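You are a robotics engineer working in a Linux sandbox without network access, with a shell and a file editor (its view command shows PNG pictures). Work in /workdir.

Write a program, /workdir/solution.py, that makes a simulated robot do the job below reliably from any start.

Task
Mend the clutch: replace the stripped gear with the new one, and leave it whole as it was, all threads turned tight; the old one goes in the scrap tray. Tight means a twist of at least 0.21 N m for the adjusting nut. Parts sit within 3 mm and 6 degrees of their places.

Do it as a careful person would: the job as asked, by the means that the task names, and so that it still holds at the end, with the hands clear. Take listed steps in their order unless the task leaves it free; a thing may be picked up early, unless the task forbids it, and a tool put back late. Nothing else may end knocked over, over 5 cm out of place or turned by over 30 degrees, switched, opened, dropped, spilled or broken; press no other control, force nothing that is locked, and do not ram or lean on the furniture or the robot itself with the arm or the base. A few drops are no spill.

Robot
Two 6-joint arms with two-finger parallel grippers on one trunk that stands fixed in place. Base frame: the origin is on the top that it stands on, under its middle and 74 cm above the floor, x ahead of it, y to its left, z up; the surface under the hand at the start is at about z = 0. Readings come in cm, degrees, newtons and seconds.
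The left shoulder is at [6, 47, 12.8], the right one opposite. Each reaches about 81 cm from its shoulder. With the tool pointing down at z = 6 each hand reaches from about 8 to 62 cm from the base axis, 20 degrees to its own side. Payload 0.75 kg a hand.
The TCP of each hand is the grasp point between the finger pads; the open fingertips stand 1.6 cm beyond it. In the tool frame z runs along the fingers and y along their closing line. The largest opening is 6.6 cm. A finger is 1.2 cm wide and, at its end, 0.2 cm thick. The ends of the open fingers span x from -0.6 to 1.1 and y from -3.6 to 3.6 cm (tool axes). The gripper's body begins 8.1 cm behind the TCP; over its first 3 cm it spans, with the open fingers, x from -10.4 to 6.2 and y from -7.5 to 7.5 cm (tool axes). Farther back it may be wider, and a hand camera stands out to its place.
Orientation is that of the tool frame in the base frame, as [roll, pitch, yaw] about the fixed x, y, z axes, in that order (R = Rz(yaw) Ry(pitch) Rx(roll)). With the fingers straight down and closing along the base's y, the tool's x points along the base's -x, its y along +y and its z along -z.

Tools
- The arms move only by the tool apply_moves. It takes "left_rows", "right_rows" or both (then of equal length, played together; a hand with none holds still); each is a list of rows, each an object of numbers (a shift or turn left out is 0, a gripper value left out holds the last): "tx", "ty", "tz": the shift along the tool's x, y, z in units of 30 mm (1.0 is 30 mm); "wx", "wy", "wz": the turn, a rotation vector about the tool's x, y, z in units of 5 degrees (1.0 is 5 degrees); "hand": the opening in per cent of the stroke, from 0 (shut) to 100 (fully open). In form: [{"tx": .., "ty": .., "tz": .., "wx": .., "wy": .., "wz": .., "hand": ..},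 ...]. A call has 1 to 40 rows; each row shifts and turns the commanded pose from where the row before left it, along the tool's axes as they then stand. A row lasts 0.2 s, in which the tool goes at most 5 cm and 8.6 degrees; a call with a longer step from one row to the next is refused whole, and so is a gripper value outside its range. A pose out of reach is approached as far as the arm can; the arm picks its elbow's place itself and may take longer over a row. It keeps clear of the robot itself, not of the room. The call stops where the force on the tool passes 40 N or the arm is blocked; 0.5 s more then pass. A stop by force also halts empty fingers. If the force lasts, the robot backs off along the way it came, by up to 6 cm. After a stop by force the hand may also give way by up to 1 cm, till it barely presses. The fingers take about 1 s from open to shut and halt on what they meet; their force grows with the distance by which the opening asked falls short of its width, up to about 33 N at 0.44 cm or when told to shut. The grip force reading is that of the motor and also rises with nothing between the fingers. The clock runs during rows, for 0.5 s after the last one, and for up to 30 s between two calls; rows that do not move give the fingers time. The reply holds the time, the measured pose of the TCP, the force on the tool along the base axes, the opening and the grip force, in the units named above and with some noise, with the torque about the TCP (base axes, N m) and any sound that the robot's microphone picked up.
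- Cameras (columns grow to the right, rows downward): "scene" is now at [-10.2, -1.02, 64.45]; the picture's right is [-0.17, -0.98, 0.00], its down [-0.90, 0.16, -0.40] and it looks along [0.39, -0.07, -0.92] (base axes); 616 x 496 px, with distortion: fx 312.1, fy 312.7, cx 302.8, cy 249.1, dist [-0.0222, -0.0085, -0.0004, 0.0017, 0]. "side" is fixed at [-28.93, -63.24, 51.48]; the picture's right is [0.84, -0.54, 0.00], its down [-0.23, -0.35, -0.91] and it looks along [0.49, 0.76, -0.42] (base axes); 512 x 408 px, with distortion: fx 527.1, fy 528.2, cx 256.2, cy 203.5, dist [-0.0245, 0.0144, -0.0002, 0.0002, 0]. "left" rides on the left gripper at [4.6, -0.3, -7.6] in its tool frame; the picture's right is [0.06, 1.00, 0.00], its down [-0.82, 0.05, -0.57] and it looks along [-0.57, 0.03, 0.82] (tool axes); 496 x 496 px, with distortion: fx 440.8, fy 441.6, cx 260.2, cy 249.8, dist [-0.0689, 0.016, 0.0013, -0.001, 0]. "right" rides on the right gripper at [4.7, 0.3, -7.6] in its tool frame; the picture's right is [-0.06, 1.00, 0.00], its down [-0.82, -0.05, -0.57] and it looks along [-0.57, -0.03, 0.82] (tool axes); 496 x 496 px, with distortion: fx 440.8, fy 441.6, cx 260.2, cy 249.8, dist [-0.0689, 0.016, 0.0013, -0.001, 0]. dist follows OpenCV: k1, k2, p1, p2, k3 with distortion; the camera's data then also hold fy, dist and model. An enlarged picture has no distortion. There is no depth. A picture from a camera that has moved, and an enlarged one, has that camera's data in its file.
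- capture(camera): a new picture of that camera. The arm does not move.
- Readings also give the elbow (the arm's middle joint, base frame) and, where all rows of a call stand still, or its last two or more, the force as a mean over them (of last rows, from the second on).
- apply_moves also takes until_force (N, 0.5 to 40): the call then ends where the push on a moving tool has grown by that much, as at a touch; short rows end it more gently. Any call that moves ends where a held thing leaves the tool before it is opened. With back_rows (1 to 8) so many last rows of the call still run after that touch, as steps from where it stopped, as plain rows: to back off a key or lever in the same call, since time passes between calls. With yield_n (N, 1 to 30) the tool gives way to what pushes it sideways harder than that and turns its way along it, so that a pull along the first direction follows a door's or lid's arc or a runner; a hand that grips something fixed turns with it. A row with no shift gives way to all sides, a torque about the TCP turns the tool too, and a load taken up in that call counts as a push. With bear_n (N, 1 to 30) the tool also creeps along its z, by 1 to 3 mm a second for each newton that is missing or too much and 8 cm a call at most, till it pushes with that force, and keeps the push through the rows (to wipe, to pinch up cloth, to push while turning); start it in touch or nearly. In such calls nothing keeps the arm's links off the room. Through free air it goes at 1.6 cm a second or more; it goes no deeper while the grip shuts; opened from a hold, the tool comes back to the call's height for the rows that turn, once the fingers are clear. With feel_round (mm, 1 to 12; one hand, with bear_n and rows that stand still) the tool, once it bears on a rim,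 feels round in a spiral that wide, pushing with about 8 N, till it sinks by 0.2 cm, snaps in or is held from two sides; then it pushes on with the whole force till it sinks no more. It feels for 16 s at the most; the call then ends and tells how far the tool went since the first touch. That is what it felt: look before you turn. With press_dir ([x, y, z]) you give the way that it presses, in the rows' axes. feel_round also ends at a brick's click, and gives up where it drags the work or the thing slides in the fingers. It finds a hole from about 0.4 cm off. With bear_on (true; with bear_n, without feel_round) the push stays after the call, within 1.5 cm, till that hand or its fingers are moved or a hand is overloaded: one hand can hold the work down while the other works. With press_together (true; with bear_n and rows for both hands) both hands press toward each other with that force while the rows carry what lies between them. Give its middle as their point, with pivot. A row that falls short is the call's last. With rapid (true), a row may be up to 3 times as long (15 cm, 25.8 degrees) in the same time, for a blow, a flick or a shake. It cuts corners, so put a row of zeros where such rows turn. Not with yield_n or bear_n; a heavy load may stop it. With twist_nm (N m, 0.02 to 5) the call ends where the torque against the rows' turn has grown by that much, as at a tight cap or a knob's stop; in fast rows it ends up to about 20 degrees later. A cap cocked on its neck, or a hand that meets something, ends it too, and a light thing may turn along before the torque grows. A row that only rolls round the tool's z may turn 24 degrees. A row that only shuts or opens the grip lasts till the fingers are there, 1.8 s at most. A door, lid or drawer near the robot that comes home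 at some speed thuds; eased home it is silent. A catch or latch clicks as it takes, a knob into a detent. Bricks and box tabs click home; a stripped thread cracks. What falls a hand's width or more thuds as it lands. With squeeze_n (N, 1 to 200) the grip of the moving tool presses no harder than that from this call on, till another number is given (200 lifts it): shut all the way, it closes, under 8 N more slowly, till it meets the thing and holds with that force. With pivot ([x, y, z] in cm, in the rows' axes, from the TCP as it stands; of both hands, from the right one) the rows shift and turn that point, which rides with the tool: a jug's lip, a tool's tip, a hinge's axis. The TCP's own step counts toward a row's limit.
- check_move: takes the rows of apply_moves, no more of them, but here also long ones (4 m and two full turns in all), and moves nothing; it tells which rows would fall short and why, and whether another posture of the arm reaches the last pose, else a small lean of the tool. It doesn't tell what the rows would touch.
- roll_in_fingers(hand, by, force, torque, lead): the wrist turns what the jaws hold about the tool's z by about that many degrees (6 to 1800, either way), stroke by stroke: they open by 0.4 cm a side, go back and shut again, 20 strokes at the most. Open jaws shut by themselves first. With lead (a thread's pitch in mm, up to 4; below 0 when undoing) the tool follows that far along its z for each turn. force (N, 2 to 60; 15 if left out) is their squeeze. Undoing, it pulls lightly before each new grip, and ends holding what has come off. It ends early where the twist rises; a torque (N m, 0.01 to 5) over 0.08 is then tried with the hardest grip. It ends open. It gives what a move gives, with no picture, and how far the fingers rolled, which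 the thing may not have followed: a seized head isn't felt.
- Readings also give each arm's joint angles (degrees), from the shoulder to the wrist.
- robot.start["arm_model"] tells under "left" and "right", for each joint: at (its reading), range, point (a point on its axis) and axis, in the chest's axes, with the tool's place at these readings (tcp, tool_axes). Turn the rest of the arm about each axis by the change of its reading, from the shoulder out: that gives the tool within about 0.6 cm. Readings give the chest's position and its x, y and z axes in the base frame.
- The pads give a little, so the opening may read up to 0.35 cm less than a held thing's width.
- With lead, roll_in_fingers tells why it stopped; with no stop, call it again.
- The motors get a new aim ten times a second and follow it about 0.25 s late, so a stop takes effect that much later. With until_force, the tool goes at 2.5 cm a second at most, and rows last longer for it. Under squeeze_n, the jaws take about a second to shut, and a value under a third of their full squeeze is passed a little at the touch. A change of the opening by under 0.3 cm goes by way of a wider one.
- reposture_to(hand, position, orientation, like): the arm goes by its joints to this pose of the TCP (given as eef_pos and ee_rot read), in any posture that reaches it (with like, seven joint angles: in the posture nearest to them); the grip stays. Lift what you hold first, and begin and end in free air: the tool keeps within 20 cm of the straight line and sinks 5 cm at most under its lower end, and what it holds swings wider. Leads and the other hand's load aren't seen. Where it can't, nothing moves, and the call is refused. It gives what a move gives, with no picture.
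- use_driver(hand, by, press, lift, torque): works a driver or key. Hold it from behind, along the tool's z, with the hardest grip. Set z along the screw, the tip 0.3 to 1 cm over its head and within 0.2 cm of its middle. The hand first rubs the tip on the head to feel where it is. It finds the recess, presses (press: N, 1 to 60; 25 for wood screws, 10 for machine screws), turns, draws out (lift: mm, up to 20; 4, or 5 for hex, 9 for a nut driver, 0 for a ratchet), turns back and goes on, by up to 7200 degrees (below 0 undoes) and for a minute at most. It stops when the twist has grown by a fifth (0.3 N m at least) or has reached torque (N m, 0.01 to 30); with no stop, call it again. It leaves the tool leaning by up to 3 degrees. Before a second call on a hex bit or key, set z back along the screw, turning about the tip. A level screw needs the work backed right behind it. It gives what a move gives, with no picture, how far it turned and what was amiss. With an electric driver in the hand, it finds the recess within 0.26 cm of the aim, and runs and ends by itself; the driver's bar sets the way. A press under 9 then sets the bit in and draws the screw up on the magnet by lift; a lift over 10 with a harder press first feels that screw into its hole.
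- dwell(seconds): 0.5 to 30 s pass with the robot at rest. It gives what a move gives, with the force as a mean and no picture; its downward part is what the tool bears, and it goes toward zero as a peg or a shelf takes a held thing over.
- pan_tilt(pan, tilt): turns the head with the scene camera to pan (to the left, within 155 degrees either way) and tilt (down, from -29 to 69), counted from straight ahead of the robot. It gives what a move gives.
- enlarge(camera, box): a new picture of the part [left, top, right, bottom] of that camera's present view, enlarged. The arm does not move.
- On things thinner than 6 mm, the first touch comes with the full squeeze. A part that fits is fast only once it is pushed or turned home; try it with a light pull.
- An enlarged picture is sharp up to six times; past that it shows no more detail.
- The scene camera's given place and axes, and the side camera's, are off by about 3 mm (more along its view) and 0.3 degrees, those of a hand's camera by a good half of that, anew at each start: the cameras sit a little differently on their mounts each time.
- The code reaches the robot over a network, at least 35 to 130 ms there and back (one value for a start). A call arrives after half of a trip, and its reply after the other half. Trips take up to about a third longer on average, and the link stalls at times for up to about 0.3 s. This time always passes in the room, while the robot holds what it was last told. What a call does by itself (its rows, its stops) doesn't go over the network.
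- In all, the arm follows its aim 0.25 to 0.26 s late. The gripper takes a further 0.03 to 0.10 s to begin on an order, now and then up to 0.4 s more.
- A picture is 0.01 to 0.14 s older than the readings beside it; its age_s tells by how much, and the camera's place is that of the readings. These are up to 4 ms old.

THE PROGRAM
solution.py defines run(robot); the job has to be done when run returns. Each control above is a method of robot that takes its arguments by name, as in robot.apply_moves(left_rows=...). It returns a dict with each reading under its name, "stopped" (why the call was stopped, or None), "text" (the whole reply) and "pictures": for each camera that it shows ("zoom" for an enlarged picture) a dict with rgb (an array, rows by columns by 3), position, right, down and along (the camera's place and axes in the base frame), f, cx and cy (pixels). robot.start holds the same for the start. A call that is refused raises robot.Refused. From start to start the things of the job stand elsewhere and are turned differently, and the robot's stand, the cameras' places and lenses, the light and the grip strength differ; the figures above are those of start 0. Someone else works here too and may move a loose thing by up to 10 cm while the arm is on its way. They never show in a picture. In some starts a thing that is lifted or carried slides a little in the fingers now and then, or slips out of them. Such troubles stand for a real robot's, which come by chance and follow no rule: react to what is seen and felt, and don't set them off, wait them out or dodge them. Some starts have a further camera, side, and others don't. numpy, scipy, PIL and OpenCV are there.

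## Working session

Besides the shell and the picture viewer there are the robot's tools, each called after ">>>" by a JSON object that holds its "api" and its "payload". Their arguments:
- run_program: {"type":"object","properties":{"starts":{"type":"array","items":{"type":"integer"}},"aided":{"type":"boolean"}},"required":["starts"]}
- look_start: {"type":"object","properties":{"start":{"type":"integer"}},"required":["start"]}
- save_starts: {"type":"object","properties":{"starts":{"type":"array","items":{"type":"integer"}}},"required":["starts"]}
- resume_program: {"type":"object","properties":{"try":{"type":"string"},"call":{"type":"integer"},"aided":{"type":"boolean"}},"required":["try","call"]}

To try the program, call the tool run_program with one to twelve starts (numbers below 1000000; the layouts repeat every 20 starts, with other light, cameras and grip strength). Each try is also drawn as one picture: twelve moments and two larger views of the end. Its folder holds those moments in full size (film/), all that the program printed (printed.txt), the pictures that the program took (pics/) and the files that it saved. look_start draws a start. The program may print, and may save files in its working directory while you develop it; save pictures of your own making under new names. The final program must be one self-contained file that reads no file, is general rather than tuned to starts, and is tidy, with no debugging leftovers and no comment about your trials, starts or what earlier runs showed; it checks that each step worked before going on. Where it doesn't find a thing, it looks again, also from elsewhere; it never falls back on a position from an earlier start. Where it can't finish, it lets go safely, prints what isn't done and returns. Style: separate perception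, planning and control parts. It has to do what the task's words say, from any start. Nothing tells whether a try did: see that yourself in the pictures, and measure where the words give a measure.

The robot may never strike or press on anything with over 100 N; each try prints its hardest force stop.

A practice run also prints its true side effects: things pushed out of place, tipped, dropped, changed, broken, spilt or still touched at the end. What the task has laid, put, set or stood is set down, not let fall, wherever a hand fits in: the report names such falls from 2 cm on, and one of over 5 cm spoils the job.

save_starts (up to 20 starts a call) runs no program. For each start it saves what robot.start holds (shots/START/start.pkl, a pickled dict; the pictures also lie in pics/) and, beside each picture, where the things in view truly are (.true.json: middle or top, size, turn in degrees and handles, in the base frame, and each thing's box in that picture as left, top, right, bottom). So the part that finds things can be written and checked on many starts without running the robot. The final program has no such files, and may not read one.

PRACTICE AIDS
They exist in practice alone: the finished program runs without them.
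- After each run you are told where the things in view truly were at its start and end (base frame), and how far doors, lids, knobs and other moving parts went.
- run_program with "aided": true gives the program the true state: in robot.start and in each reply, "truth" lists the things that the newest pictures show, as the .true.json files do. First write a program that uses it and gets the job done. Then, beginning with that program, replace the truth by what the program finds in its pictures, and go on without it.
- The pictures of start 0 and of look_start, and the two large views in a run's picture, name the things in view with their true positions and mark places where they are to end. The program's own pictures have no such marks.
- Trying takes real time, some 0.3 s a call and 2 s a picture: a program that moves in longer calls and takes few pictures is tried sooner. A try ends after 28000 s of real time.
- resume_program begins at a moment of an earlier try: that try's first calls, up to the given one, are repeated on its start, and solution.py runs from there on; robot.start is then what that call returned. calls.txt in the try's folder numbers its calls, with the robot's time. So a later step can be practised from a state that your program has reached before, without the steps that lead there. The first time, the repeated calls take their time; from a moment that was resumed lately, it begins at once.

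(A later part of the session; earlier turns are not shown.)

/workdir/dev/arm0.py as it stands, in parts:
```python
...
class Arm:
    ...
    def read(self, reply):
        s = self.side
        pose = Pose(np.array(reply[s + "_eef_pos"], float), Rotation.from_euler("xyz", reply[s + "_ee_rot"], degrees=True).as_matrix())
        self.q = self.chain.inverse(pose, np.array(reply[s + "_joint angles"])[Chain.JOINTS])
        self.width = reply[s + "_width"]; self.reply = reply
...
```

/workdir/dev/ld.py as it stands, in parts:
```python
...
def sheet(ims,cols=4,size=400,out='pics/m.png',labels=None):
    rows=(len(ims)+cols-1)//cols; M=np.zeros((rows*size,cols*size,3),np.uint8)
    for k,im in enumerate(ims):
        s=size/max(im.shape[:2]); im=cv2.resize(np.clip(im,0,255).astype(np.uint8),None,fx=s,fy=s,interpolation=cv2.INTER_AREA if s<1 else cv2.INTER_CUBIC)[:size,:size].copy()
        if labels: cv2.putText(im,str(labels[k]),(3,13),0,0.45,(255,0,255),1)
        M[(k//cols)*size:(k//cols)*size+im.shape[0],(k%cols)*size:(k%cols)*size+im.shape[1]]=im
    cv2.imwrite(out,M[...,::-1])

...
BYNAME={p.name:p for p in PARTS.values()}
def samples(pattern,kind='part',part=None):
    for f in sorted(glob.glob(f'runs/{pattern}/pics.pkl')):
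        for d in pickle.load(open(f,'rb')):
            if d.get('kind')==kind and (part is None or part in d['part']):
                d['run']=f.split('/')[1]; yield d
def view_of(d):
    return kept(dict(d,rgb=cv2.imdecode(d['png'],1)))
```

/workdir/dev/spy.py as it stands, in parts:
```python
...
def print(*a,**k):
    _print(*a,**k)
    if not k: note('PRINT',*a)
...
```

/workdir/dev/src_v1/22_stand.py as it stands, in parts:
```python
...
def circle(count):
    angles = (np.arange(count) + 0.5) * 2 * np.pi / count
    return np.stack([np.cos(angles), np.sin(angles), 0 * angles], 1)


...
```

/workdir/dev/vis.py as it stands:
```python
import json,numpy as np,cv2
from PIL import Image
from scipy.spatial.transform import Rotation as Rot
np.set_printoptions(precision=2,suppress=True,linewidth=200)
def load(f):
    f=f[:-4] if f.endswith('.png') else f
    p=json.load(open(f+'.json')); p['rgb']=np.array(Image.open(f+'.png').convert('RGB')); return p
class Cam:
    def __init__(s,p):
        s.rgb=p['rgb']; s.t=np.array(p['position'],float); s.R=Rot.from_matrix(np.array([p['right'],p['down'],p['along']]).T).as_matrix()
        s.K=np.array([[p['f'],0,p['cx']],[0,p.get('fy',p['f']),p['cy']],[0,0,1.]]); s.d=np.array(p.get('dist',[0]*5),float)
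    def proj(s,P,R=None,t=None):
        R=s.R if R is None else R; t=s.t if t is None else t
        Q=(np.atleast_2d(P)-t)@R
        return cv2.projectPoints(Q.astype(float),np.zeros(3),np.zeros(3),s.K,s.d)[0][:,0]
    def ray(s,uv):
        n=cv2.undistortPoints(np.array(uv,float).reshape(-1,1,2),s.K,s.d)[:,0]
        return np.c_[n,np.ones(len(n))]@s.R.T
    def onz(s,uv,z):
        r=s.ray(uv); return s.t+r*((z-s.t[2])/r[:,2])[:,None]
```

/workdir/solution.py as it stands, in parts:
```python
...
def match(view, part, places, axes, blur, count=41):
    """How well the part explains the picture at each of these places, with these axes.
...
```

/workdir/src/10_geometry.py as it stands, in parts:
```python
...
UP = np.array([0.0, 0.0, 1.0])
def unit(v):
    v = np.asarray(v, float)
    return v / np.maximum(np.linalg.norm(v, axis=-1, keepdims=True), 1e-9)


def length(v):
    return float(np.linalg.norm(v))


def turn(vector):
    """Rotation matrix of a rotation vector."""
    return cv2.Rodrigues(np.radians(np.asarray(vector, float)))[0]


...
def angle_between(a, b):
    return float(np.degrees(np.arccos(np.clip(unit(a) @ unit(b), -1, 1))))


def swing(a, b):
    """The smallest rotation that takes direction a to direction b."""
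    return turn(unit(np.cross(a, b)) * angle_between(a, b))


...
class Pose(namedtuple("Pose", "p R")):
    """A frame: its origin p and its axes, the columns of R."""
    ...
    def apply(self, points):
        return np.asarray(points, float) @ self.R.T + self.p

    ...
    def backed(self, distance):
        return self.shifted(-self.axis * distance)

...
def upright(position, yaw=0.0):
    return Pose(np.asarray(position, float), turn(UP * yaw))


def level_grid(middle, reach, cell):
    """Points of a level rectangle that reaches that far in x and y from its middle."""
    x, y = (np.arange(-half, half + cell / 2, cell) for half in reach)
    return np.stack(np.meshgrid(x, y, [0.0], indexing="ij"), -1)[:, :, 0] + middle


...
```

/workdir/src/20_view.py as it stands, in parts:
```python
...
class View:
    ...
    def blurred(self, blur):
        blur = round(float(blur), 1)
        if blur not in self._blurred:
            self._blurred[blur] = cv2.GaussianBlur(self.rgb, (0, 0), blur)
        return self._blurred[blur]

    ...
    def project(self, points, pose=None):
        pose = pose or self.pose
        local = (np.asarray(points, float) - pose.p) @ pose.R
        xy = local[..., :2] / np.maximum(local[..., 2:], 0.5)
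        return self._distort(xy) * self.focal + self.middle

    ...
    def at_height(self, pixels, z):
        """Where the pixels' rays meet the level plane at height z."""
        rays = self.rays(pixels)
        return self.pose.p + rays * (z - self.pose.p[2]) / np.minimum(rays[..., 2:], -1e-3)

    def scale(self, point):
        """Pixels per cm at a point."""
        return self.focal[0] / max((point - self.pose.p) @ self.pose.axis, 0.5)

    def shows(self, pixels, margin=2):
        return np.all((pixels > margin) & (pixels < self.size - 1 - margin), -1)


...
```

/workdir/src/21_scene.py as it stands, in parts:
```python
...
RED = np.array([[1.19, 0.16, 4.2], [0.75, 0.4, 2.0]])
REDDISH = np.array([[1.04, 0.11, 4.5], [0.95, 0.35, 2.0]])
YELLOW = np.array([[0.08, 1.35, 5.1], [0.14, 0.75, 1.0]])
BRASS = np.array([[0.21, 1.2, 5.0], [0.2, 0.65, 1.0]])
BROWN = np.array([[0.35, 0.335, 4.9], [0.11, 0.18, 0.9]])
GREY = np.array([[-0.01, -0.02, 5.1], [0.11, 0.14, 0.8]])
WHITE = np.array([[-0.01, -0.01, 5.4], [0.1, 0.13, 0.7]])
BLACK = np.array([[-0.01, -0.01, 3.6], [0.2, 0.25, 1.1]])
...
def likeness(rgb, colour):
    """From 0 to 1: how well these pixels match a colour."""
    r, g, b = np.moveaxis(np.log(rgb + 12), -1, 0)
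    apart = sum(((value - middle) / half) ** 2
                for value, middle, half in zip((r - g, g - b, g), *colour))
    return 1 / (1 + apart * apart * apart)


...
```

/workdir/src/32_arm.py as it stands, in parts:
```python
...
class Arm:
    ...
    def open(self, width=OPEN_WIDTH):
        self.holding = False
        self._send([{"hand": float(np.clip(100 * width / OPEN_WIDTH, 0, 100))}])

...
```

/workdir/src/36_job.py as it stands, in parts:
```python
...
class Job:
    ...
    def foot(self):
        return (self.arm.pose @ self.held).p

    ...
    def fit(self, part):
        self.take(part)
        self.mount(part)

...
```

```bash
cd /workdir && grep -hE "LIES|LOST|SQUINT|Setback|Error" runs/018*/log.txt | cut -c1-220
```

```text
  40   102 SQUINT -0.09
 198   385 LIES adjusting nut {'name': 'adjusting nut', 'centre': [21.1, 17.4, 2.2], 'size': [2.8, 2.8, 1.4], 'yaw': 53.0, 'tilt': 90, 'foot_top_z': [0.5, 3.9]}
 243   497 LIES spring {'name': 'clutch spring', 'centre': [13.0, 4.8, 0.7], 'size': [1.5, 1.5, 2.0], 'yaw': 29.0, 'tilt': 90, 'foot_top_z': [-0.3, 1.7]}
 279   576 LIES pressure plate {'name': 'pressure plate', 'centre': [50.7, 21.1, 0.6], 'size': [4.6, 4.6, 1.2], 'yaw': -66.0, 'tilt': 180, 'foot_top_z': [0.0, 1.2]}
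  38    94 SQUINT 0.00
 188   360 LIES adjusting nut {'name': 'adjusting nut', 'centre': [11.0, 8.5, 1.4], 'size': [2.8, 2.8, 1.4], 'yaw': 33.0, 'tilt': 90, 'foot_top_z': [-0.2, 3.0]}
 221   442 LIES spring {'name': 'clutch spring', 'centre': [22.4, 24.1, 1.5], 'size': [1.5, 1.5, 2.0], 'yaw': 57.0, 'tilt': 90, 'foot_top_z': [0.5, 2.5]}
 267   551 LIES pressure plate {'name': 'pressure plate', 'centre': [53.9, 35.7, 0.6], 'size': [4.6, 4.6, 1.2], 'yaw': -82.0, 'tilt': 0, 'foot_top_z': [0.0, 1.2]}
    raise Setback(stopped.split(";")[0])
<run_path>.Setback: stopped in row 21 (left hand): the force on the tool passed its limit at 40 N (the readings are from after the stop)
  38    95 SQUINT -0.01
    raise Setback(f"the {self.side} hand cannot reach {np.round(goals[-1].p)}")
<run_path>.Setback: the left hand cannot reach [10.  7. 22.]
```

```bash
cd /workdir
cat > dev/d1.py <<'E'
exec(open('dev/ld.py').read())
ims=[];lab=[]
for kind in ('lie','liez'):
  for d in samples('018*',kind):
    v=view_of(d); part=BYNAME[d['part']]; c=np.array(d['truth']['centre']); px=v.project(c); h=max(part.radius,1.3)*v.scale(c)*1.7; s=200/(2*h)
    ims.append(cv2.warpAffine(v.rgb,np.array([[s,0,-s*(px[0]-h)],[0,s,-s*(px[1]-h)]]),(200,200),flags=cv2.INTER_CUBIC)); lab.append(f"{d['run'][9:]} {d['n']}")
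sheet(ims,7,170,labels=lab); print(len(ims))
E
python3 dev/d1.py
```

```text
27
```

View /workdir/pics/m.png

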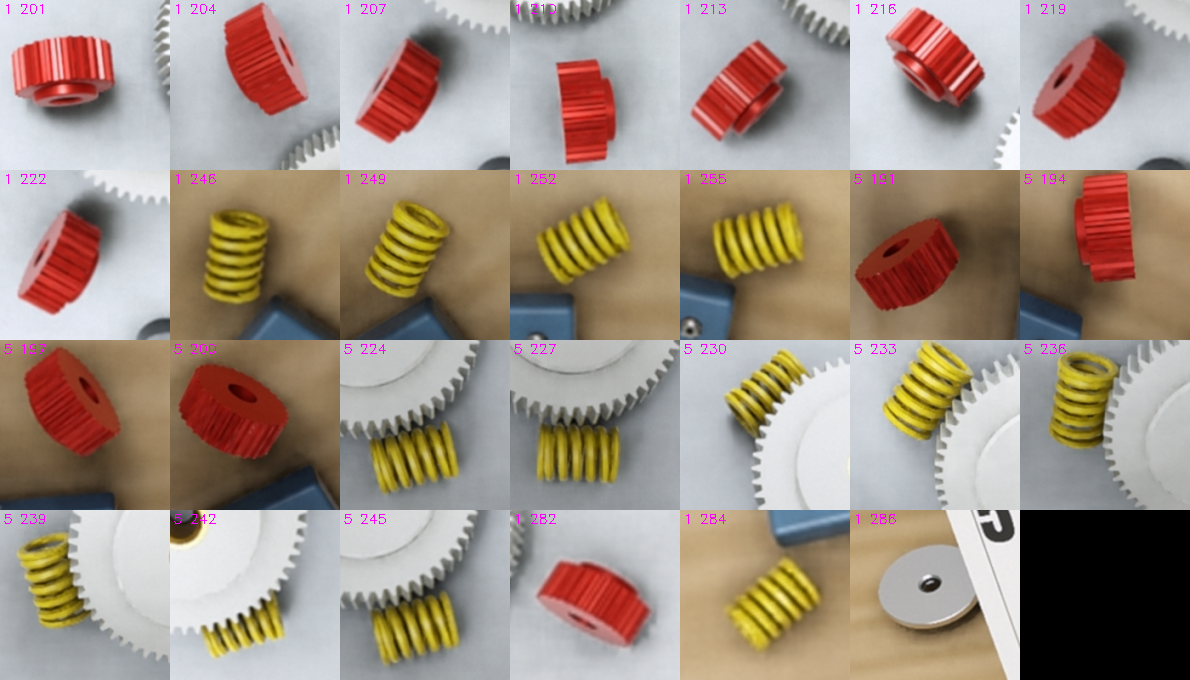

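```bash
cd /workdir && cat > src/24_parts.py <<'E'
# ---- the round parts ----------------------------------------------------------

# A circular edge of a part: its radius and height; the way (radial, axial) that leads off
# the face beside it; that face's colour and width; whether the colour ends at the edge; the
# arc that can be seen (0 faces the camera); its weight in a fit; and how rough it is.
Edge = namedtuple("Edge", "radius z way colour width ends arc weight rough", defaults=[0.0])
OUTWARD, INWARD, OVER, UNDER = (1, 0), (-1, 0), (0.9, 0.4), (0.8, -0.6)
ROUND, NEAR, FAR = (0, 360), (-55, 55), (75, 285)
PROBES = np.array([[-2.5], [-1], [1], [2.5]])

# Where a part is pinched: how wide it is there, and how far that is from its foot.
Grip = namedtuple("Grip", "width z")


@dataclass(frozen=True, eq=False)
class Part:
    """A part of the clutch.  Its frame is at its foot, with z along its bore."""

    name: str
    radius: float
    height: float
    grip: Grip
    edges: tuple
    overturned_grip: Grip = None    # these two where it matters which way up it is
    overturned_edges: tuple = ()
    colour: np.ndarray = None       # these two where it can come to rest on its side
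    rims: tuple = ()

    def middle(self, pose):
        return pose.apply(UP * self.height / 2)

    def lowest(self, pose):
        """The height of the part's lowest point."""
        depth = abs(pose.axis[2]) * self.height / 2 + length(pose.axis[:2]) * self.radius
        return self.middle(pose)[2] - depth

    def overturned(self, pose):
        return pose @ Pose(UP * self.height, np.diag([1.0, -1.0, -1.0]))

    def grip_at(self, pose):
        return self.overturned_grip if self.overturned_grip and pose.axis[2] < -0.5 else self.grip


def gear(name, colour, teeth_weight):
    return Part(name, 2.9, 1.4, Grip(5.8, 0.65), (
        Edge(0.63, 1.4, OUTWARD, BRASS, 0.16, True, ROUND, 1.0),
        Edge(0.65, 1.4, INWARD, colour, 1.0, True, ROUND, 0.5),
        Edge(1.93, 1.4, OUTWARD, colour, 1.0, False, (-100, 100), 0.5),
        Edge(2.71, 1.14, OUTWARD, colour, 0.7, False, ROUND, teeth_weight)))


OLD_GEAR = gear("stripped gear", BLACK, 0.6)
NEW_GEAR = gear("new gear", WHITE, 2.0)
DISC = Part(
    "friction disc", 2.3, 0.5, Grip(4.6, 0.35),
    (Edge(2.28, 0.5, OUTWARD, BROWN, 1.6, True, ROUND, 2.0),
     Edge(0.5, 0.5, INWARD, BROWN, 1.6, False, ROUND, 1.0)))
PLATE = Part(
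    "pressure plate", 2.3, 1.2, Grip(2.8, 0.85),
    (Edge(2.3, 0.32, OUTWARD, GREY, 0.6, False, ROUND, 1.5),
     Edge(1.05, 1.2, OUTWARD, GREY, 0.6, False, ROUND, 1.0),
     Edge(0.44, 1.2, INWARD, GREY, 0.6, False, ROUND, 1.0)),
    Grip(4.6, 0.2),
    (Edge(2.28, 1.2, OUTWARD, GREY, 1.6, False, ROUND, 2.0),
     Edge(0.46, 1.2, INWARD, GREY, 1.6, False, ROUND, 1.5)))
SPRING = Part(
    "spring", 0.75, 2.0, Grip(1.5, 0.9),
    (Edge(0.74, 2.0, OVER, YELLOW, 0.24, True, FAR, 1.5),
     Edge(0.75, 0.06, UNDER, YELLOW, 0.24, True, NEAR, 1.0),
     Edge(0.52, 2.0, INWARD, YELLOW, 0.24, False, ROUND, 0.7)),
    colour=YELLOW, rims=((0.73, 0.0), (0.73, 2.0)))
NUT = Part(
    "adjusting nut", 1.4, 1.4, Grip(2.8, 0.7),
    (Edge(1.345, 1.4, OUTWARD, RED, 0.8, False, ROUND, 2.0, 0.025),
     Edge(1.36, 0.3, UNDER, REDDISH, 0.4, True, NEAR, 0.7, 0.02),
     Edge(0.44, 1.4, INWARD, RED, 0.8, False, ROUND, 1.5)),
    Grip(2.8, 0.85),
    (Edge(1.345, 1.1, OUTWARD, RED, 0.5, False, ROUND, 1.7, 0.025),
     Edge(1.36, 0.0, UNDER, REDDISH, 0.4, True, NEAR, 0.7, 0.02),
     Edge(0.85, 1.4, OUTWARD, RED, 0.4, False, NEAR, 0.3),
     Edge(0.44, 1.4, INWARD, RED, 0.4, False, ROUND, 1.5)),
    colour=RED, rims=((0.8, 0.0), (1.37, 0.3), (1.37, 1.4)))


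def project_part(view, points, places, axes):
    """Pixels of a round part's points, for many poses; its x axis is turned to the camera."""
    sideways = unit(np.cross(axes, view.pose.p - places))
    frames = np.stack([np.cross(sideways, axes), sideways, axes + 0 * places], 1)
    return view.project(places[:, None] + points @ frames).astype(np.float32)


def match_edges(view, part, places, axes, blur, count=41):
    """How well the part explains the picture at each of these places, with these axes.

    The right colours alone score 1; sharp edges in the right places add about as much.
    """
    edges = part.edges
    if np.sum(axes * (view.pose.p - places)) < 0:
        edges, places, axes = part.overturned_edges or edges, places + axes * part.height, -axes
    image = view.blurred(blur)
    gap = 1.1 * blur / view.scale(places.mean(0))
    total = 0.0
    for edge in edges:
        angles = np.radians(np.linspace(*edge.arc, count, endpoint=edge.arc != ROUND))
        steps = np.maximum(gap * PROBES + edge.rough * np.sign(PROBES), -edge.width / 2)
        radii, z = edge.radius + steps * edge.way[0], edge.z + steps * edge.way[1]
        probes = np.stack([radii * np.cos(angles), radii * np.sin(angles), z + 0 * angles], -1)
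        pixels = project_part(view, probes.reshape(-1, 3), places, axes)
        face, on, off, beyond = np.split(cv2.remap(image, pixels, None, cv2.INTER_LINEAR), 4, 1)
        contrast = np.log1p(((on - off) ** 2).sum(-1) / 80)
        worth = 1 + 2 * contrast / (3 + contrast)
        if not edge.way[1]:
            worth -= 0.15 * np.log1p((np.gradient(face, axis=1) ** 2).sum(-1) / 80)
        if edge.ends:
            worth *= 1 - 0.5 * likeness(beyond, edge.colour)
        shown = view.shows(pixels[:, -count:])
        total += edge.weight * (shown * likeness(face, edge.colour) * worth).mean(1)
    return total / sum(edge.weight for edge in edges)


def match_outline(view, part, places, axes, blur, count=41):
    """From 0 to 2: how well the part's colour ends just at its outline."""
    rims = np.vstack([radius * circle(24) + z * UP for radius, z in part.rims])
    pixels = project_part(view, rims, places, axes)
    middle, ways = pixels.mean(1, keepdims=True), circle(count)[:, :2]
    extent = ((pixels - middle) @ ways.T).max(1, keepdims=True)
    reach = (extent / np.maximum(ways @ ways.T, 1e-3)).min(-1, keepdims=True)
    gap = max(blur, 0.05 * view.scale(places.mean(0)))
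    probes = np.hstack([middle + ways * (reach + gap * step) for step in PROBES])
    rgb = cv2.remap(view.blurred(blur), probes.astype(np.float32), None, cv2.INTER_LINEAR)
    within, without = np.split(likeness(rgb, part.colour), 2, 1)
    return 2 * (within - without).mean(1)


Fit = namedtuple("Fit", "score pose")


def fit_part(view, part, guess, shift, tilt, match=match_edges):
    """The best pose near a guess that may be off by about this shift (3) and tilt (2)."""
    random = np.random.default_rng(0)
    spread = np.r_[shift, np.radians(tilt)] + 1e-3

    def poses(x):
        axes = unit(guess.axis + x[:, 3:] @ guess.R[:, :2].T)
        return guess.apply(x[:, :3]) + (guess.axis - axes) * 0.8 * part.height, axes

    mean, cov = np.zeros(5), np.diag(spread ** 2)
    widest = max(np.clip(0.5 * shift[1], 0.03, 0.15) * view.scale(guess.p), 1.0)
    for number, blur in enumerate(np.r_[np.geomspace(widest, 1.0, 9), [1.0] * 3]):
        x = random.multivariate_normal(mean, cov, 200 if number else 700)
        scores = match(view, part, *poses(x), blur) - 0.003 * ((x / spread) ** 2).sum(1)
        best = x[np.argsort(-scores)[:20]]
        step = best.mean(0) - mean
        mean, cov = mean + step, 1.3 * np.cov(best.T) + 0.5 * np.outer(step, step)
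    place, axis = poses(mean[None])
    return Fit(float(match(view, part, place, axis, 1.0, 97)[0]),
               Pose(place[0], swing(guess.axis, axis[0]) @ guess.R))


def best_of(fits):
    return max(fits, key=lambda fit: fit.score)


def refine(view, part, guess):
    """The best pose near a guess, whose height and tilt are given up only on clear evidence."""
    side_on = part.rims and abs(unit(view.pose.p - guess.p) @ guess.axis) < 0.55
    doubt = 0.18 if part is OLD_GEAR else 0.08
    spreads = ((0.15, 0.01, 0), (0.15, 0.2, 3), (0.4, 0.4, 12))
    fits = [fit_part(view, part, guess, (shift, shift, rise), (tilt, tilt),
                     match_outline if side_on else match_edges) for shift, rise, tilt in spreads]
    return best_of(Fit(score - doubt * rank, pose) for rank, (score, pose) in enumerate(fits))


def accepted(part, fit):
    return fit.pose if fit.score > (0.95 if part is OLD_GEAR else 1.15) else None


def see_part(view, part, guess):
    """The part's pose near a guess, or None."""
    return accepted(part, refine(view, part, guess))


def spot_part(view, part, places, match=match_edges):
    """The likeliest of these places for the part to stand at."""
    places = places[view.shows(view.project(places), 5)]
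    if not len(places):
        return Fit(0.0, None)
    blur = max(0.1 * view.scale(places.mean(0)), 1.0)
    scores = np.concatenate([match(view, part, some, UP, blur, 19)
                             for some in np.array_split(places, len(places) // 3000 + 1)])
    return fit_part(view, part, upright(places[scores.argmax()]), (0.2, 0.2, 0), (0, 0), match)


def spot_loose(view, part, places):
    """Like spot_part, for a part that may lie in any way."""
    return spot_part(view, part, places, match_outline if part.rims else match_edges)


def fit_on_side(view, part, standing):
    """The best pose for the part lying on its side, about where it would be seen standing."""
    middle = view.at_height(view.project(part.middle(standing)), standing.p[2] + part.radius)
    guesses = (Pose(middle, turn(UP * yaw) @ turn([0, 90, 0])).backed(part.height / 2)
               for yaw in range(0, 360, 30))
    fits = [fit_part(view, part, guess, (0, 0.3, 0.3), (0, 12), match_outline) for guess in guesses]
    return max(fits, key=lambda fit: fit.score + 0.5 * fit_part(
        view, part, fit.pose, (0, 0.02, 0.02), (0, 0.5)).score)


def see_loose(view, part, places):
    """How the part lies at one of these places: flat, leaning, on its side or overturned."""
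    rough = spot_loose(view, part, places)
    if rough.score < 0.4:
        return None
    if part.rims:
        on_side = fit_on_side(view, part, rough.pose)
        if on_side.score > rough.score:
            return accepted(part, on_side)
    fits = [refine(view, part, rough.pose)]
    if part.overturned_edges:
        fits.append(refine(view, part, part.overturned(rough.pose)))
    if best_of(fits).score < 1.55 and part is not OLD_GEAR:
        raised = view.at_height(view.project(rough.pose.p), rough.pose.p[2] + 0.3 * part.radius)
        guesses = [Pose(raised, turn(22 * way)) for way in circle(6)]
        guesses += [part.overturned(guess) for guess in guesses if part.overturned_edges]
        score, pose = best_of(fit_part(view, part, guess, (0.3, 0.3, 0.4), (9, 9)) for guess in guesses)
        fits.append(Fit(score - 0.16, pose))
    return accepted(part, best_of(fits))


E
cat > dev/d2.py <<'E'
exec(open('dev/ld.py').read())
from multiprocessing import Pool
cv2.setNumThreads(1)
def f(d):
    v=view_of(d); part=BYNAME[d['part']]; t=d['truth']; c=np.array(t['centre'])
    g=d['ground'] if 'ground' in d else d['guess'][0][2]
    places=level_grid(np.r_[c[:2],g],(5,5),.25).reshape(-1,3); t0=time.time()
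    r=spot_loose(v,part,places); p=see_loose(v,part,places); t0=time.time()-t0
    s=[r.score,fit_on_side(v,part,r.pose).score if part.rims else 0,refine(v,part,r.pose).score,refine(v,part,part.overturned(r.pose)).score]
    return '%s %d %s %s %s %.1fs'%(d['run'][4:],d['n'],part.name[-4:],np.array(s),p and '%s head %.0f tilt %.0f/%d'%(part.middle(p)-c,np.degrees(np.arctan2(p.axis[1],p.axis[0])),angle_between(p.axis,UP),t['tilt']),t0)
D=list(samples('018*','lie'))+list(samples('018*','liez'))
D+=[d for d in samples('017*') if d['who']=='locate' and d['truth'] and BYNAME[d['part']] in (NUT,SPRING,PLATE)][::2]+[d for d in samples('015_start6') if d['who']=='locate' and 'new' in d['part']]
print('\n'.join(Pool().map(f,D)))
E
export OMP_NUM_THREADS=1 OPENBLAS_NUM_THREADS=1; python3 dev/d2.py
```

```text
start1 201  nut [0.5  1.1  1.26 1.25] None 3.1s
start1 204  nut [0.64 1.32 1.27 1.21] [-0.68 -0.1   0.  ] head 142 tilt 90/90 2.9s
start1 207  nut [0.6  1.17 1.31 1.27] [-0.68 -0.23  0.  ] head 146 tilt 90/90 3.0s
start1 210  nut [0.67 1.47 1.27 1.24] [-0.67 -0.4   0.  ] head 147 tilt 90/90 3.0s
start1 213  nut [0.61 1.31 1.29 1.18] [-0.58 -0.38 -0.  ] head 147 tilt 90/90 3.2s
start1 216  nut [0.59 1.11 1.06 1.12] None 3.2s
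start1 219  nut [0.59 1.29 1.32 1.39] [-0.63 -0.19 -0.  ] head 145 tilt 90/90 3.0s
start1 222  nut [0.59 1.21 1.32 1.27] [-0.64 -0.23  0.  ] head 147 tilt 90/90 3.1s
start1 246 ring [0.9  1.18 1.49 1.46] [-0.41 -0.34  0.05] head -63 tilt 90/90 2.4s
start1 249 ring [0.72 1.39 1.51 1.51] [-0.41 -0.33  0.05] head -61 tilt 90/90 2.6s
start1 252 ring [0.52 1.26 1.53 1.53] [-0.38 -0.29  0.05] head -61 tilt 90/90 2.6s
start1 255 ring [0.58 1.33 1.6  1.6 ] [-0.37 -0.25  0.05] head -59 tilt 90/90 2.7s
start5 191  nut [0.55 1.46 1.23 1.15] [-0.7  -0.42  0.  ] head 123 tilt 90/90 3.1s
start5 194  nut [0.59 1.5  1.27 1.24] [-0.7  -0.38 -0.  ] head 124 tilt 90/90 3.2s
start5 197  nut [0.58 1.36 1.21 1.16] [-0.63 -0.4   0.  ] head 124 tilt 90/90 3.4s
start5 200  nut [0.58 1.39 1.16 1.15] [-0.67 -0.4   0.  ] head 124 tilt 90/90 3.0s
start5 224 ring [0.65 1.   1.23 1.26] None 2.6s
start5 227 ring [0.58 0.93 1.3  1.29] None 2.6s
start5 230 ring [0.29 0.73 0.88 0.9 ] None 0.2s
start5 233 ring [0.67 0.94 1.58 1.56] None 2.9s
start5 236 ring [0.75 1.02 1.34 1.34] None 2.8s
start5 239 ring [0.5  0.91 1.03 1.03] None 2.9s
start5 242 ring [0.35 0.7  0.89 0.86] None 0.2s
start5 245 ring [0.59 0.95 1.43 1.44] None 2.7s
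start1 282  nut [0.76 1.26 1.33 1.32] [-0.15 -0.04 -0.  ] head 142 tilt 90/90 3.0s
start1 284 ring [0.67 1.34 1.56 1.55] [-0.31 -0.19  0.05] head 121 tilt 90/90 2.5s
start1 286 late [1.39 0.   1.39 1.98] [ 0.15  0.   -0.  ] head -9 tilt 180/180 1.0s
start11 201  nut [1.36 0.95 1.82 1.67] [ 0.14 -0.21  0.  ] head 9 tilt 0/0 4.1s
start11 252 late [1.66 0.   1.67 1.17] [ 0.13 -0.21 -0.01] head -6 tilt 0/0 1.1s
start11 408 ring [1.53 0.92 1.92 1.92] [ 0.2  -0.29  0.01] head 178 tilt 0/0 3.0s
start13 173  nut [1.4  0.91 1.82 1.63] [ 0.45 -0.07  0.  ] head -53 tilt 0/0 4.1s
start13 222 late [1.71 0.   1.71 1.55] [ 0.26 -0.   -0.01] head 36 tilt 0/0 1.1s
start13 370 ring [1.69 1.03 2.02 2.02] [ 0.42  0.14 -0.  ] head 59 tilt 0/0 3.1s
start23 178  nut [1.48 0.95 1.91 1.73] [ 0.32 -0.11  0.  ] head 62 tilt 0/0 4.3s
start23 229 late [1.49 0.   1.9  1.72] [ 0.34 -0.05 -0.2 ] head -92 tilt 12/14 1.1s
start23 401 ring [1.63 1.05 2.04 2.04] [ 0.28 -0.    0.  ] head 60 tilt 0/0 3.0s
start28 165  nut [1.42 0.9  1.85 1.7 ] [-0.    0.63  0.  ] head -24 tilt 0/0 3.8s
start28 216 ring [1.6  0.97 2.   2.  ] [0.1  0.46 0.  ] head 5 tilt 0/0 2.8s
start28 378 late [1.99 0.   1.99 1.59] [ 0.1   0.63 -0.  ] head 118 tilt 0/0 1.0s
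start28 440  nut [1.43 0.9  1.94 1.77] [-0.19  0.6   0.  ] head 65 tilt 0/0 3.6s
start6 28 gear [0.4  0.   0.4  0.41] None 2.0s
start6 30 gear [1.02 0.   1.33 1.33] [ 0.62 -0.4  -0.01] head 1 tilt 15/16 2.0s
start6 273 gear [1.07 0.   1.38 1.4 ] [ 0.61 -0.34 -0.03] head -0 tilt 14/16 2.1s
```

```bash
cd /workdir && ls && wc -l src/*.py && cat mk.sh
```

```text
__pycache__
dev
lg.sh
mk.sh
mont.py
pics
runs
shots
solution.py
src
start0
   14 src/00_head.py
  124 src/10_geometry.py
  123 src/20_view.py
   57 src/21_scene.py
  134 src/22_stand.py
  229 src/24_parts.py
   63 src/30_calib.py
  208 src/32_arm.py
  204 src/34_plan.py
  438 src/36_job.py
 1594 total
# mk.sh: debug build; mk.sh eN: with experiment; mk.sh final: tidy build
if [ "$1" = final ]; then cat src/*.py > solution.py; else cat src/*.py dev/spy.py ${1:+dev/$1.py} > solution.py; fi
python3 -m py_compile solution.py
```

```bash
cd /workdir && cat src/00_head.py src/10_geometry.py src/20_view.py src/21_scene.py
```

```text
"""Mend the slipper clutch: swap the stripped gear for the new one.

Units are cm, degrees, newtons and seconds.  The file has five parts: geometry,
perception (what the pictures show), control (how the arms move), planning
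(where things go and how they are taken) and the job itself.
"""
from collections import namedtuple
from dataclasses import dataclass

import cv2
import numpy as np
from scipy.ndimage import map_coordinates
from scipy.spatial.transform import Rotation

# =============================================================================
# Geometry
# =============================================================================

UP = np.array([0.0, 0.0, 1.0])


def unit(v):
    v = np.asarray(v, float)
    return v / np.maximum(np.linalg.norm(v, axis=-1, keepdims=True), 1e-9)


def length(v):
    return float(np.linalg.norm(v))


def turn(vector):
    """Rotation matrix of a rotation vector."""
    return cv2.Rodrigues(np.radians(np.asarray(vector, float)))[0]


def turn_of(matrix):
    """Rotation vector of a rotation matrix."""
    return Rotation.from_matrix(matrix).as_rotvec(degrees=True)


def angle_between(a, b):
    return float(np.degrees(np.arccos(np.clip(unit(a) @ unit(b), -1, 1))))


def swing(a, b):
    """The smallest rotation that takes direction a to direction b."""
    return turn(unit(np.cross(a, b)) * angle_between(a, b))


def pointing_down(yaw):
    """Tool axes with the fingers down; at yaw 0 the hand camera looks ahead."""
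    return turn(UP * yaw) @ np.diag([-1.0, 1.0, -1.0])


class Pose(namedtuple("Pose", "p R")):
    """A frame: its origin p and its axes, the columns of R."""

    def __matmul__(self, other):
        return Pose(self.p + self.R @ other.p, self.R @ other.R)

    def inverse(self):
        return Pose(-self.R.T @ self.p, self.R.T)

    def apply(self, points):
        return np.asarray(points, float) @ self.R.T + self.p

    def shifted(self, offset):
        return Pose(self.p + offset, self.R)

    def backed(self, distance):
        return self.shifted(-self.axis * distance)

    def toward(self, other, share):
        return Pose(self.p + (other.p - self.p) * share,
                    turn(turn_of(other.R @ self.R.T) * share) @ self.R)

    def angle_to(self, other):
        return length(turn_of(other.R @ self.R.T))

    @property
    def axis(self):
        return self.R[:, 2]


def upright(position, yaw=0.0):
    return Pose(np.asarray(position, float), turn(UP * yaw))


def level_grid(middle, reach, cell):
    """Points of a level rectangle that reaches that far in x and y from its middle."""
    x, y = (np.arange(-half, half + cell / 2, cell) for half in reach)
    return np.stack(np.meshgrid(x, y, [0.0], indexing="ij"), -1)[:, :, 0] + middle


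class Chain:
    """Kinematics of one arm, as its motors read it."""

    JOINTS = [0, 1, 3, 4, 5, 6]

    def __init__(self, start, side):
        model = start["arm_model"][side]
        chest = np.array(start["chest position"], float)
        self.zero = np.array(model["at"])[self.JOINTS]
        self.limits = np.array(model["range"])[self.JOINTS]
        self.points = np.array(model["point"])[self.JOINTS] + chest
        self.axes = unit(np.array(model["axis"])[self.JOINTS])
        self.tool = Pose(np.array(model["tcp"]) + chest,
                         turn(turn_of(np.array(model["tool_axes"]).T)))

    def _frames(self, q):
        moved, axes, points = Pose(np.zeros(3), np.eye(3)), [], []
        for axis, point, angle in zip(self.axes, self.points, q - self.zero):
            axes.append(moved.R @ axis)
            points.append(moved.apply(point))
            R = turn(axis * angle)
            moved = moved @ Pose(point - R @ point, R)
        return moved @ self.tool, np.array(axes), np.array(points)

    def forward(self, q):
        return self._frames(q)[0]

    def inverse(self, goal, seed):
        """Joint angles near seed that reach goal, or None."""
        q = np.array(seed, float)
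        for _ in range(40):
            pose, axes, points = self._frames(q)
            error = np.r_[goal.p - pose.p, turn_of(goal.R @ pose.R.T)]
            if np.abs(error).max() < 1e-3:
                return q
            jacobian = np.vstack([np.radians(np.cross(axes, pose.p - points)).T, axes.T])
            step = np.linalg.lstsq(jacobian, error, rcond=1e-4)[0]
            q += step * min(1.0, 20.0 / np.abs(step).max())
        return None

    def within_limits(self, q, margin=2.0):
        return bool(np.all((q > self.limits[:, 0] + margin) & (q < self.limits[:, 1] - margin)))


# =============================================================================
# Perception
# =============================================================================

def white_balance(picture):
    """Gains that take out a camera's colour cast, judged by the pale things in its picture."""
    rgb = cv2.blur(np.asarray(picture["rgb"], np.float32), (5, 5))[::4, ::4].reshape(-1, 3)
    tints = np.log(rgb[(rgb.min(1) > 100) & (rgb.max(1) < 250)])
    tints -= tints.mean(1, keepdims=True)
    cast = np.zeros(3, np.float32)
    for reach in (0.14, 0.09, 0.06):
        pale = tints[np.linalg.norm(tints - cast, axis=1) < reach]
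        if len(pale) > 100:
            cast = np.median(pale, 0)
    return np.exp(-cast)


class View:
    """A picture and the place it was taken from."""

    def __init__(self, picture, gains=1):
        self.rgb = np.asarray(picture["rgb"], np.float32) * gains
        axes = np.array([picture["right"], picture["down"], picture["along"]], float).T
        self.pose = Pose(np.array(picture["position"], float), turn(turn_of(axes)))
        self.focal = np.array([picture["f"], picture.get("fy", picture["f"])], float)
        self.middle = np.array([picture["cx"], picture["cy"]], float) - 0.5
        self.dist = np.array(picture.get("dist", np.zeros(5)), float)
        self.size = np.array(self.rgb.shape[1::-1])
        self._blurred = {}
        self.smooth = self.blurred(0.7)

    def blurred(self, blur):
        blur = round(float(blur), 1)
        if blur not in self._blurred:
            self._blurred[blur] = cv2.GaussianBlur(self.rgb, (0, 0), blur)
        return self._blurred[blur]

    def _distort(self, xy):
        k1, k2, p1, p2, k3 = self.dist
        x, y = xy[..., 0], xy[..., 1]
        r2 = np.minimum(x * x + y * y, 2.5)
        gain = 1 + r2 * (k1 + r2 * (k2 + r2 * k3))
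        return np.stack([x * gain + 2 * p1 * x * y + p2 * (r2 + 2 * x * x),
                         y * gain + 2 * p2 * x * y + p1 * (r2 + 2 * y * y)], -1)

    def project(self, points, pose=None):
        pose = pose or self.pose
        local = (np.asarray(points, float) - pose.p) @ pose.R
        xy = local[..., :2] / np.maximum(local[..., 2:], 0.5)
        return self._distort(xy) * self.focal + self.middle

    def rays(self, pixels):
        seen = (np.asarray(pixels, float) - self.middle) / self.focal
        xy = seen.copy()
        for _ in range(8):
            xy += seen - self._distort(xy)
        return unit(np.concatenate([xy, np.ones_like(xy[..., :1])], -1) @ self.pose.R.T)

    def at_height(self, pixels, z):
        """Where the pixels' rays meet the level plane at height z."""
        rays = self.rays(pixels)
        return self.pose.p + rays * (z - self.pose.p[2]) / np.minimum(rays[..., 2:], -1e-3)

    def scale(self, point):
        """Pixels per cm at a point."""
        return self.focal[0] / max((point - self.pose.p) @ self.pose.axis, 0.5)

    def shows(self, pixels, margin=2):
        return np.all((pixels > margin) & (pixels < self.size - 1 - margin), -1)


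def sample(image, pixels):
    """Interpolated values of an image at pixels (column, row)."""
    where = [pixels[..., 1], pixels[..., 0]]
    if image.ndim == 2:
        return map_coordinates(image, where, order=1, mode="nearest")
    return np.stack([sample(image[..., k], pixels) for k in range(image.shape[2])], -1)


def edge_profiles(image, pixels, normals, reach):
    """Offsets along the normals, and the image's slope at each of them."""
    offsets = np.arange(-reach, reach + 0.01, 0.5)
    steps = np.r_[-reach - 1, -reach - 0.5, offsets, offsets[-1] + 0.5, offsets[-1] + 1]
    values = sample(image, pixels[:, None] + normals[:, None] * steps[:, None])
    return offsets, (values[:, 4:] - values[:, :-4]) / 2


def strongest(offsets, slopes):
    """Place and strength of the highest peak in each profile."""
    inner = slopes[:, 1:-1]
    peaks = np.where((inner >= slopes[:, :-2]) & (inner >= slopes[:, 2:]), inner, 0)
    best = peaks.argmax(1)
    a, b, c = (slopes[np.arange(len(best)), best + k] for k in range(3))
    between = np.clip((c - a) / np.maximum(2 * (2 * b - a - c), 1e-9), -1, 1)
    return offsets[best + 1] + 0.5 * between, peaks.max(1)


def normals_of(pixels, ahead):
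    """Unit normals, to the left in the picture, of an outline running toward ahead."""
    along = unit(ahead - pixels)
    return np.stack([along[..., 1], -along[..., 0]], -1)


def solve(residuals, x, prior_mean, prior_info, rounds=4):
    """Robust least squares with a Gaussian prior; gives the fit and its information."""
    x = np.array(x, float)
    info = prior_info
    for _ in range(rounds):
        r = residuals(x)
        jacobian = np.stack([(residuals(x + 1e-3 * e) - r) / 1e-3 for e in np.eye(len(x))], 1)
        step = np.zeros(len(x))
        for _ in range(4):
            left = r + jacobian @ step
            spread = max(1.5, 1.5 * np.median(np.abs(left))) if len(left) else 1.0
            weighted = jacobian.T / (1 + (left / spread) ** 2)
            info = weighted @ jacobian + prior_info
            step = -np.linalg.solve(info, weighted @ r + prior_info @ (x - prior_mean))
        x += step
        if np.abs(step).max() < 0.02:
            break
    return x, info


# ---- colours, and the large things on the table ---------------------------------

# Colours as (middle, half range) of ln(R/G), ln(G/B) and ln(G).
RED = np.array([[1.19, 0.16, 4.2], [0.75, 0.4, 2.0]])
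REDDISH = np.array([[1.04, 0.11, 4.5], [0.95, 0.35, 2.0]])
YELLOW = np.array([[0.08, 1.35, 5.1], [0.14, 0.75, 1.0]])
BRASS = np.array([[0.21, 1.2, 5.0], [0.2, 0.65, 1.0]])
BROWN = np.array([[0.35, 0.335, 4.9], [0.11, 0.18, 0.9]])
GREY = np.array([[-0.01, -0.02, 5.1], [0.11, 0.14, 0.8]])
WHITE = np.array([[-0.01, -0.01, 5.4], [0.1, 0.13, 0.7]])
BLACK = np.array([[-0.01, -0.01, 3.6], [0.2, 0.25, 1.1]])
BLUE = np.array([[-0.31, -0.22, 4.8], [0.24, 0.19, 1.0]])


def likeness(rgb, colour):
    """From 0 to 1: how well these pixels match a colour."""
    r, g, b = np.moveaxis(np.log(rgb + 12), -1, 0)
    apart = sum(((value - middle) / half) ** 2
                for value, middle, half in zip((r - g, g - b, g), *colour))
    return 1 / (1 + apart * apart * apart)


# A rectangle on the table: its sides, the height at which its outline shows, how far it may
# be turned, its colour, and the contrast with its surroundings at which it counts as found.
Slab = namedtuple("Slab", "name sides z turned colour contrast")
STAND = Slab("gearbox stand", np.array([10.0, 15.0]), 1.0, 90, BLUE, 0.35)
BOARD = Slab("peg board", np.array([18.0, 18.0]), 0.8, 45, WHITE, 0.62)
TRAY = Slab("scrap tray", np.array([11.0, 13.0]), 2.4, 90, RED, 0.55)
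LEAFLET = Slab("leaflet's lower edge", np.array([6.0, 43.0]), 0.0, 30, WHITE, 0.25)


def find_slab(view, slab, cell=0.25):
    """The pose of a slab on the table, or None.  What is black may hide part of it."""
    grid = level_grid([24, 0, slab.z], (30, 45), cell)
    pixels = view.project(grid)
    rgb = sample(view.smooth, pixels)
    known = (view.shows(pixels) * (1 - likeness(rgb, BLACK))).astype(np.float32)
    layers = np.dstack([known * likeness(rgb, slab.colour), known]).astype(np.float32)
    reach = int(length(slab.sides / 2 + 1.5) / cell)
    offsets = np.moveaxis(np.mgrid[-reach:reach + 1, -reach:reach + 1], 0, -1) * cell

    def share(mask):
        sums = cv2.filter2D(layers, -1, mask / mask.sum(), borderType=cv2.BORDER_CONSTANT)
        unknown = np.maximum(0.55 - sums[..., 1], 0)
        return (sums[..., 0] + unknown / 2) / (sums[..., 1] + unknown)

    def best_at(yaw):
        beyond = (np.abs(offsets @ turn(UP * yaw)[:2, :2]) - slab.sides / 2).max(-1)
        inside = np.clip(0.5 - beyond / cell, 0, 1)
        contrast = share(inside * (1 + (beyond > -1.5))) - share((1 - inside) * (beyond < 1.5))
        return contrast.max(), yaw, contrast.argmax()

    _, rough, _ = max(map(best_at, range(-slab.turned, slab.turned, 5)))
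    contrast, yaw, index = max(map(best_at, range(rough - 3, rough + 4)))
    return upright(grid.reshape(-1, 3)[index] * [1, 1, 0], yaw) if contrast > slab.contrast else None
```

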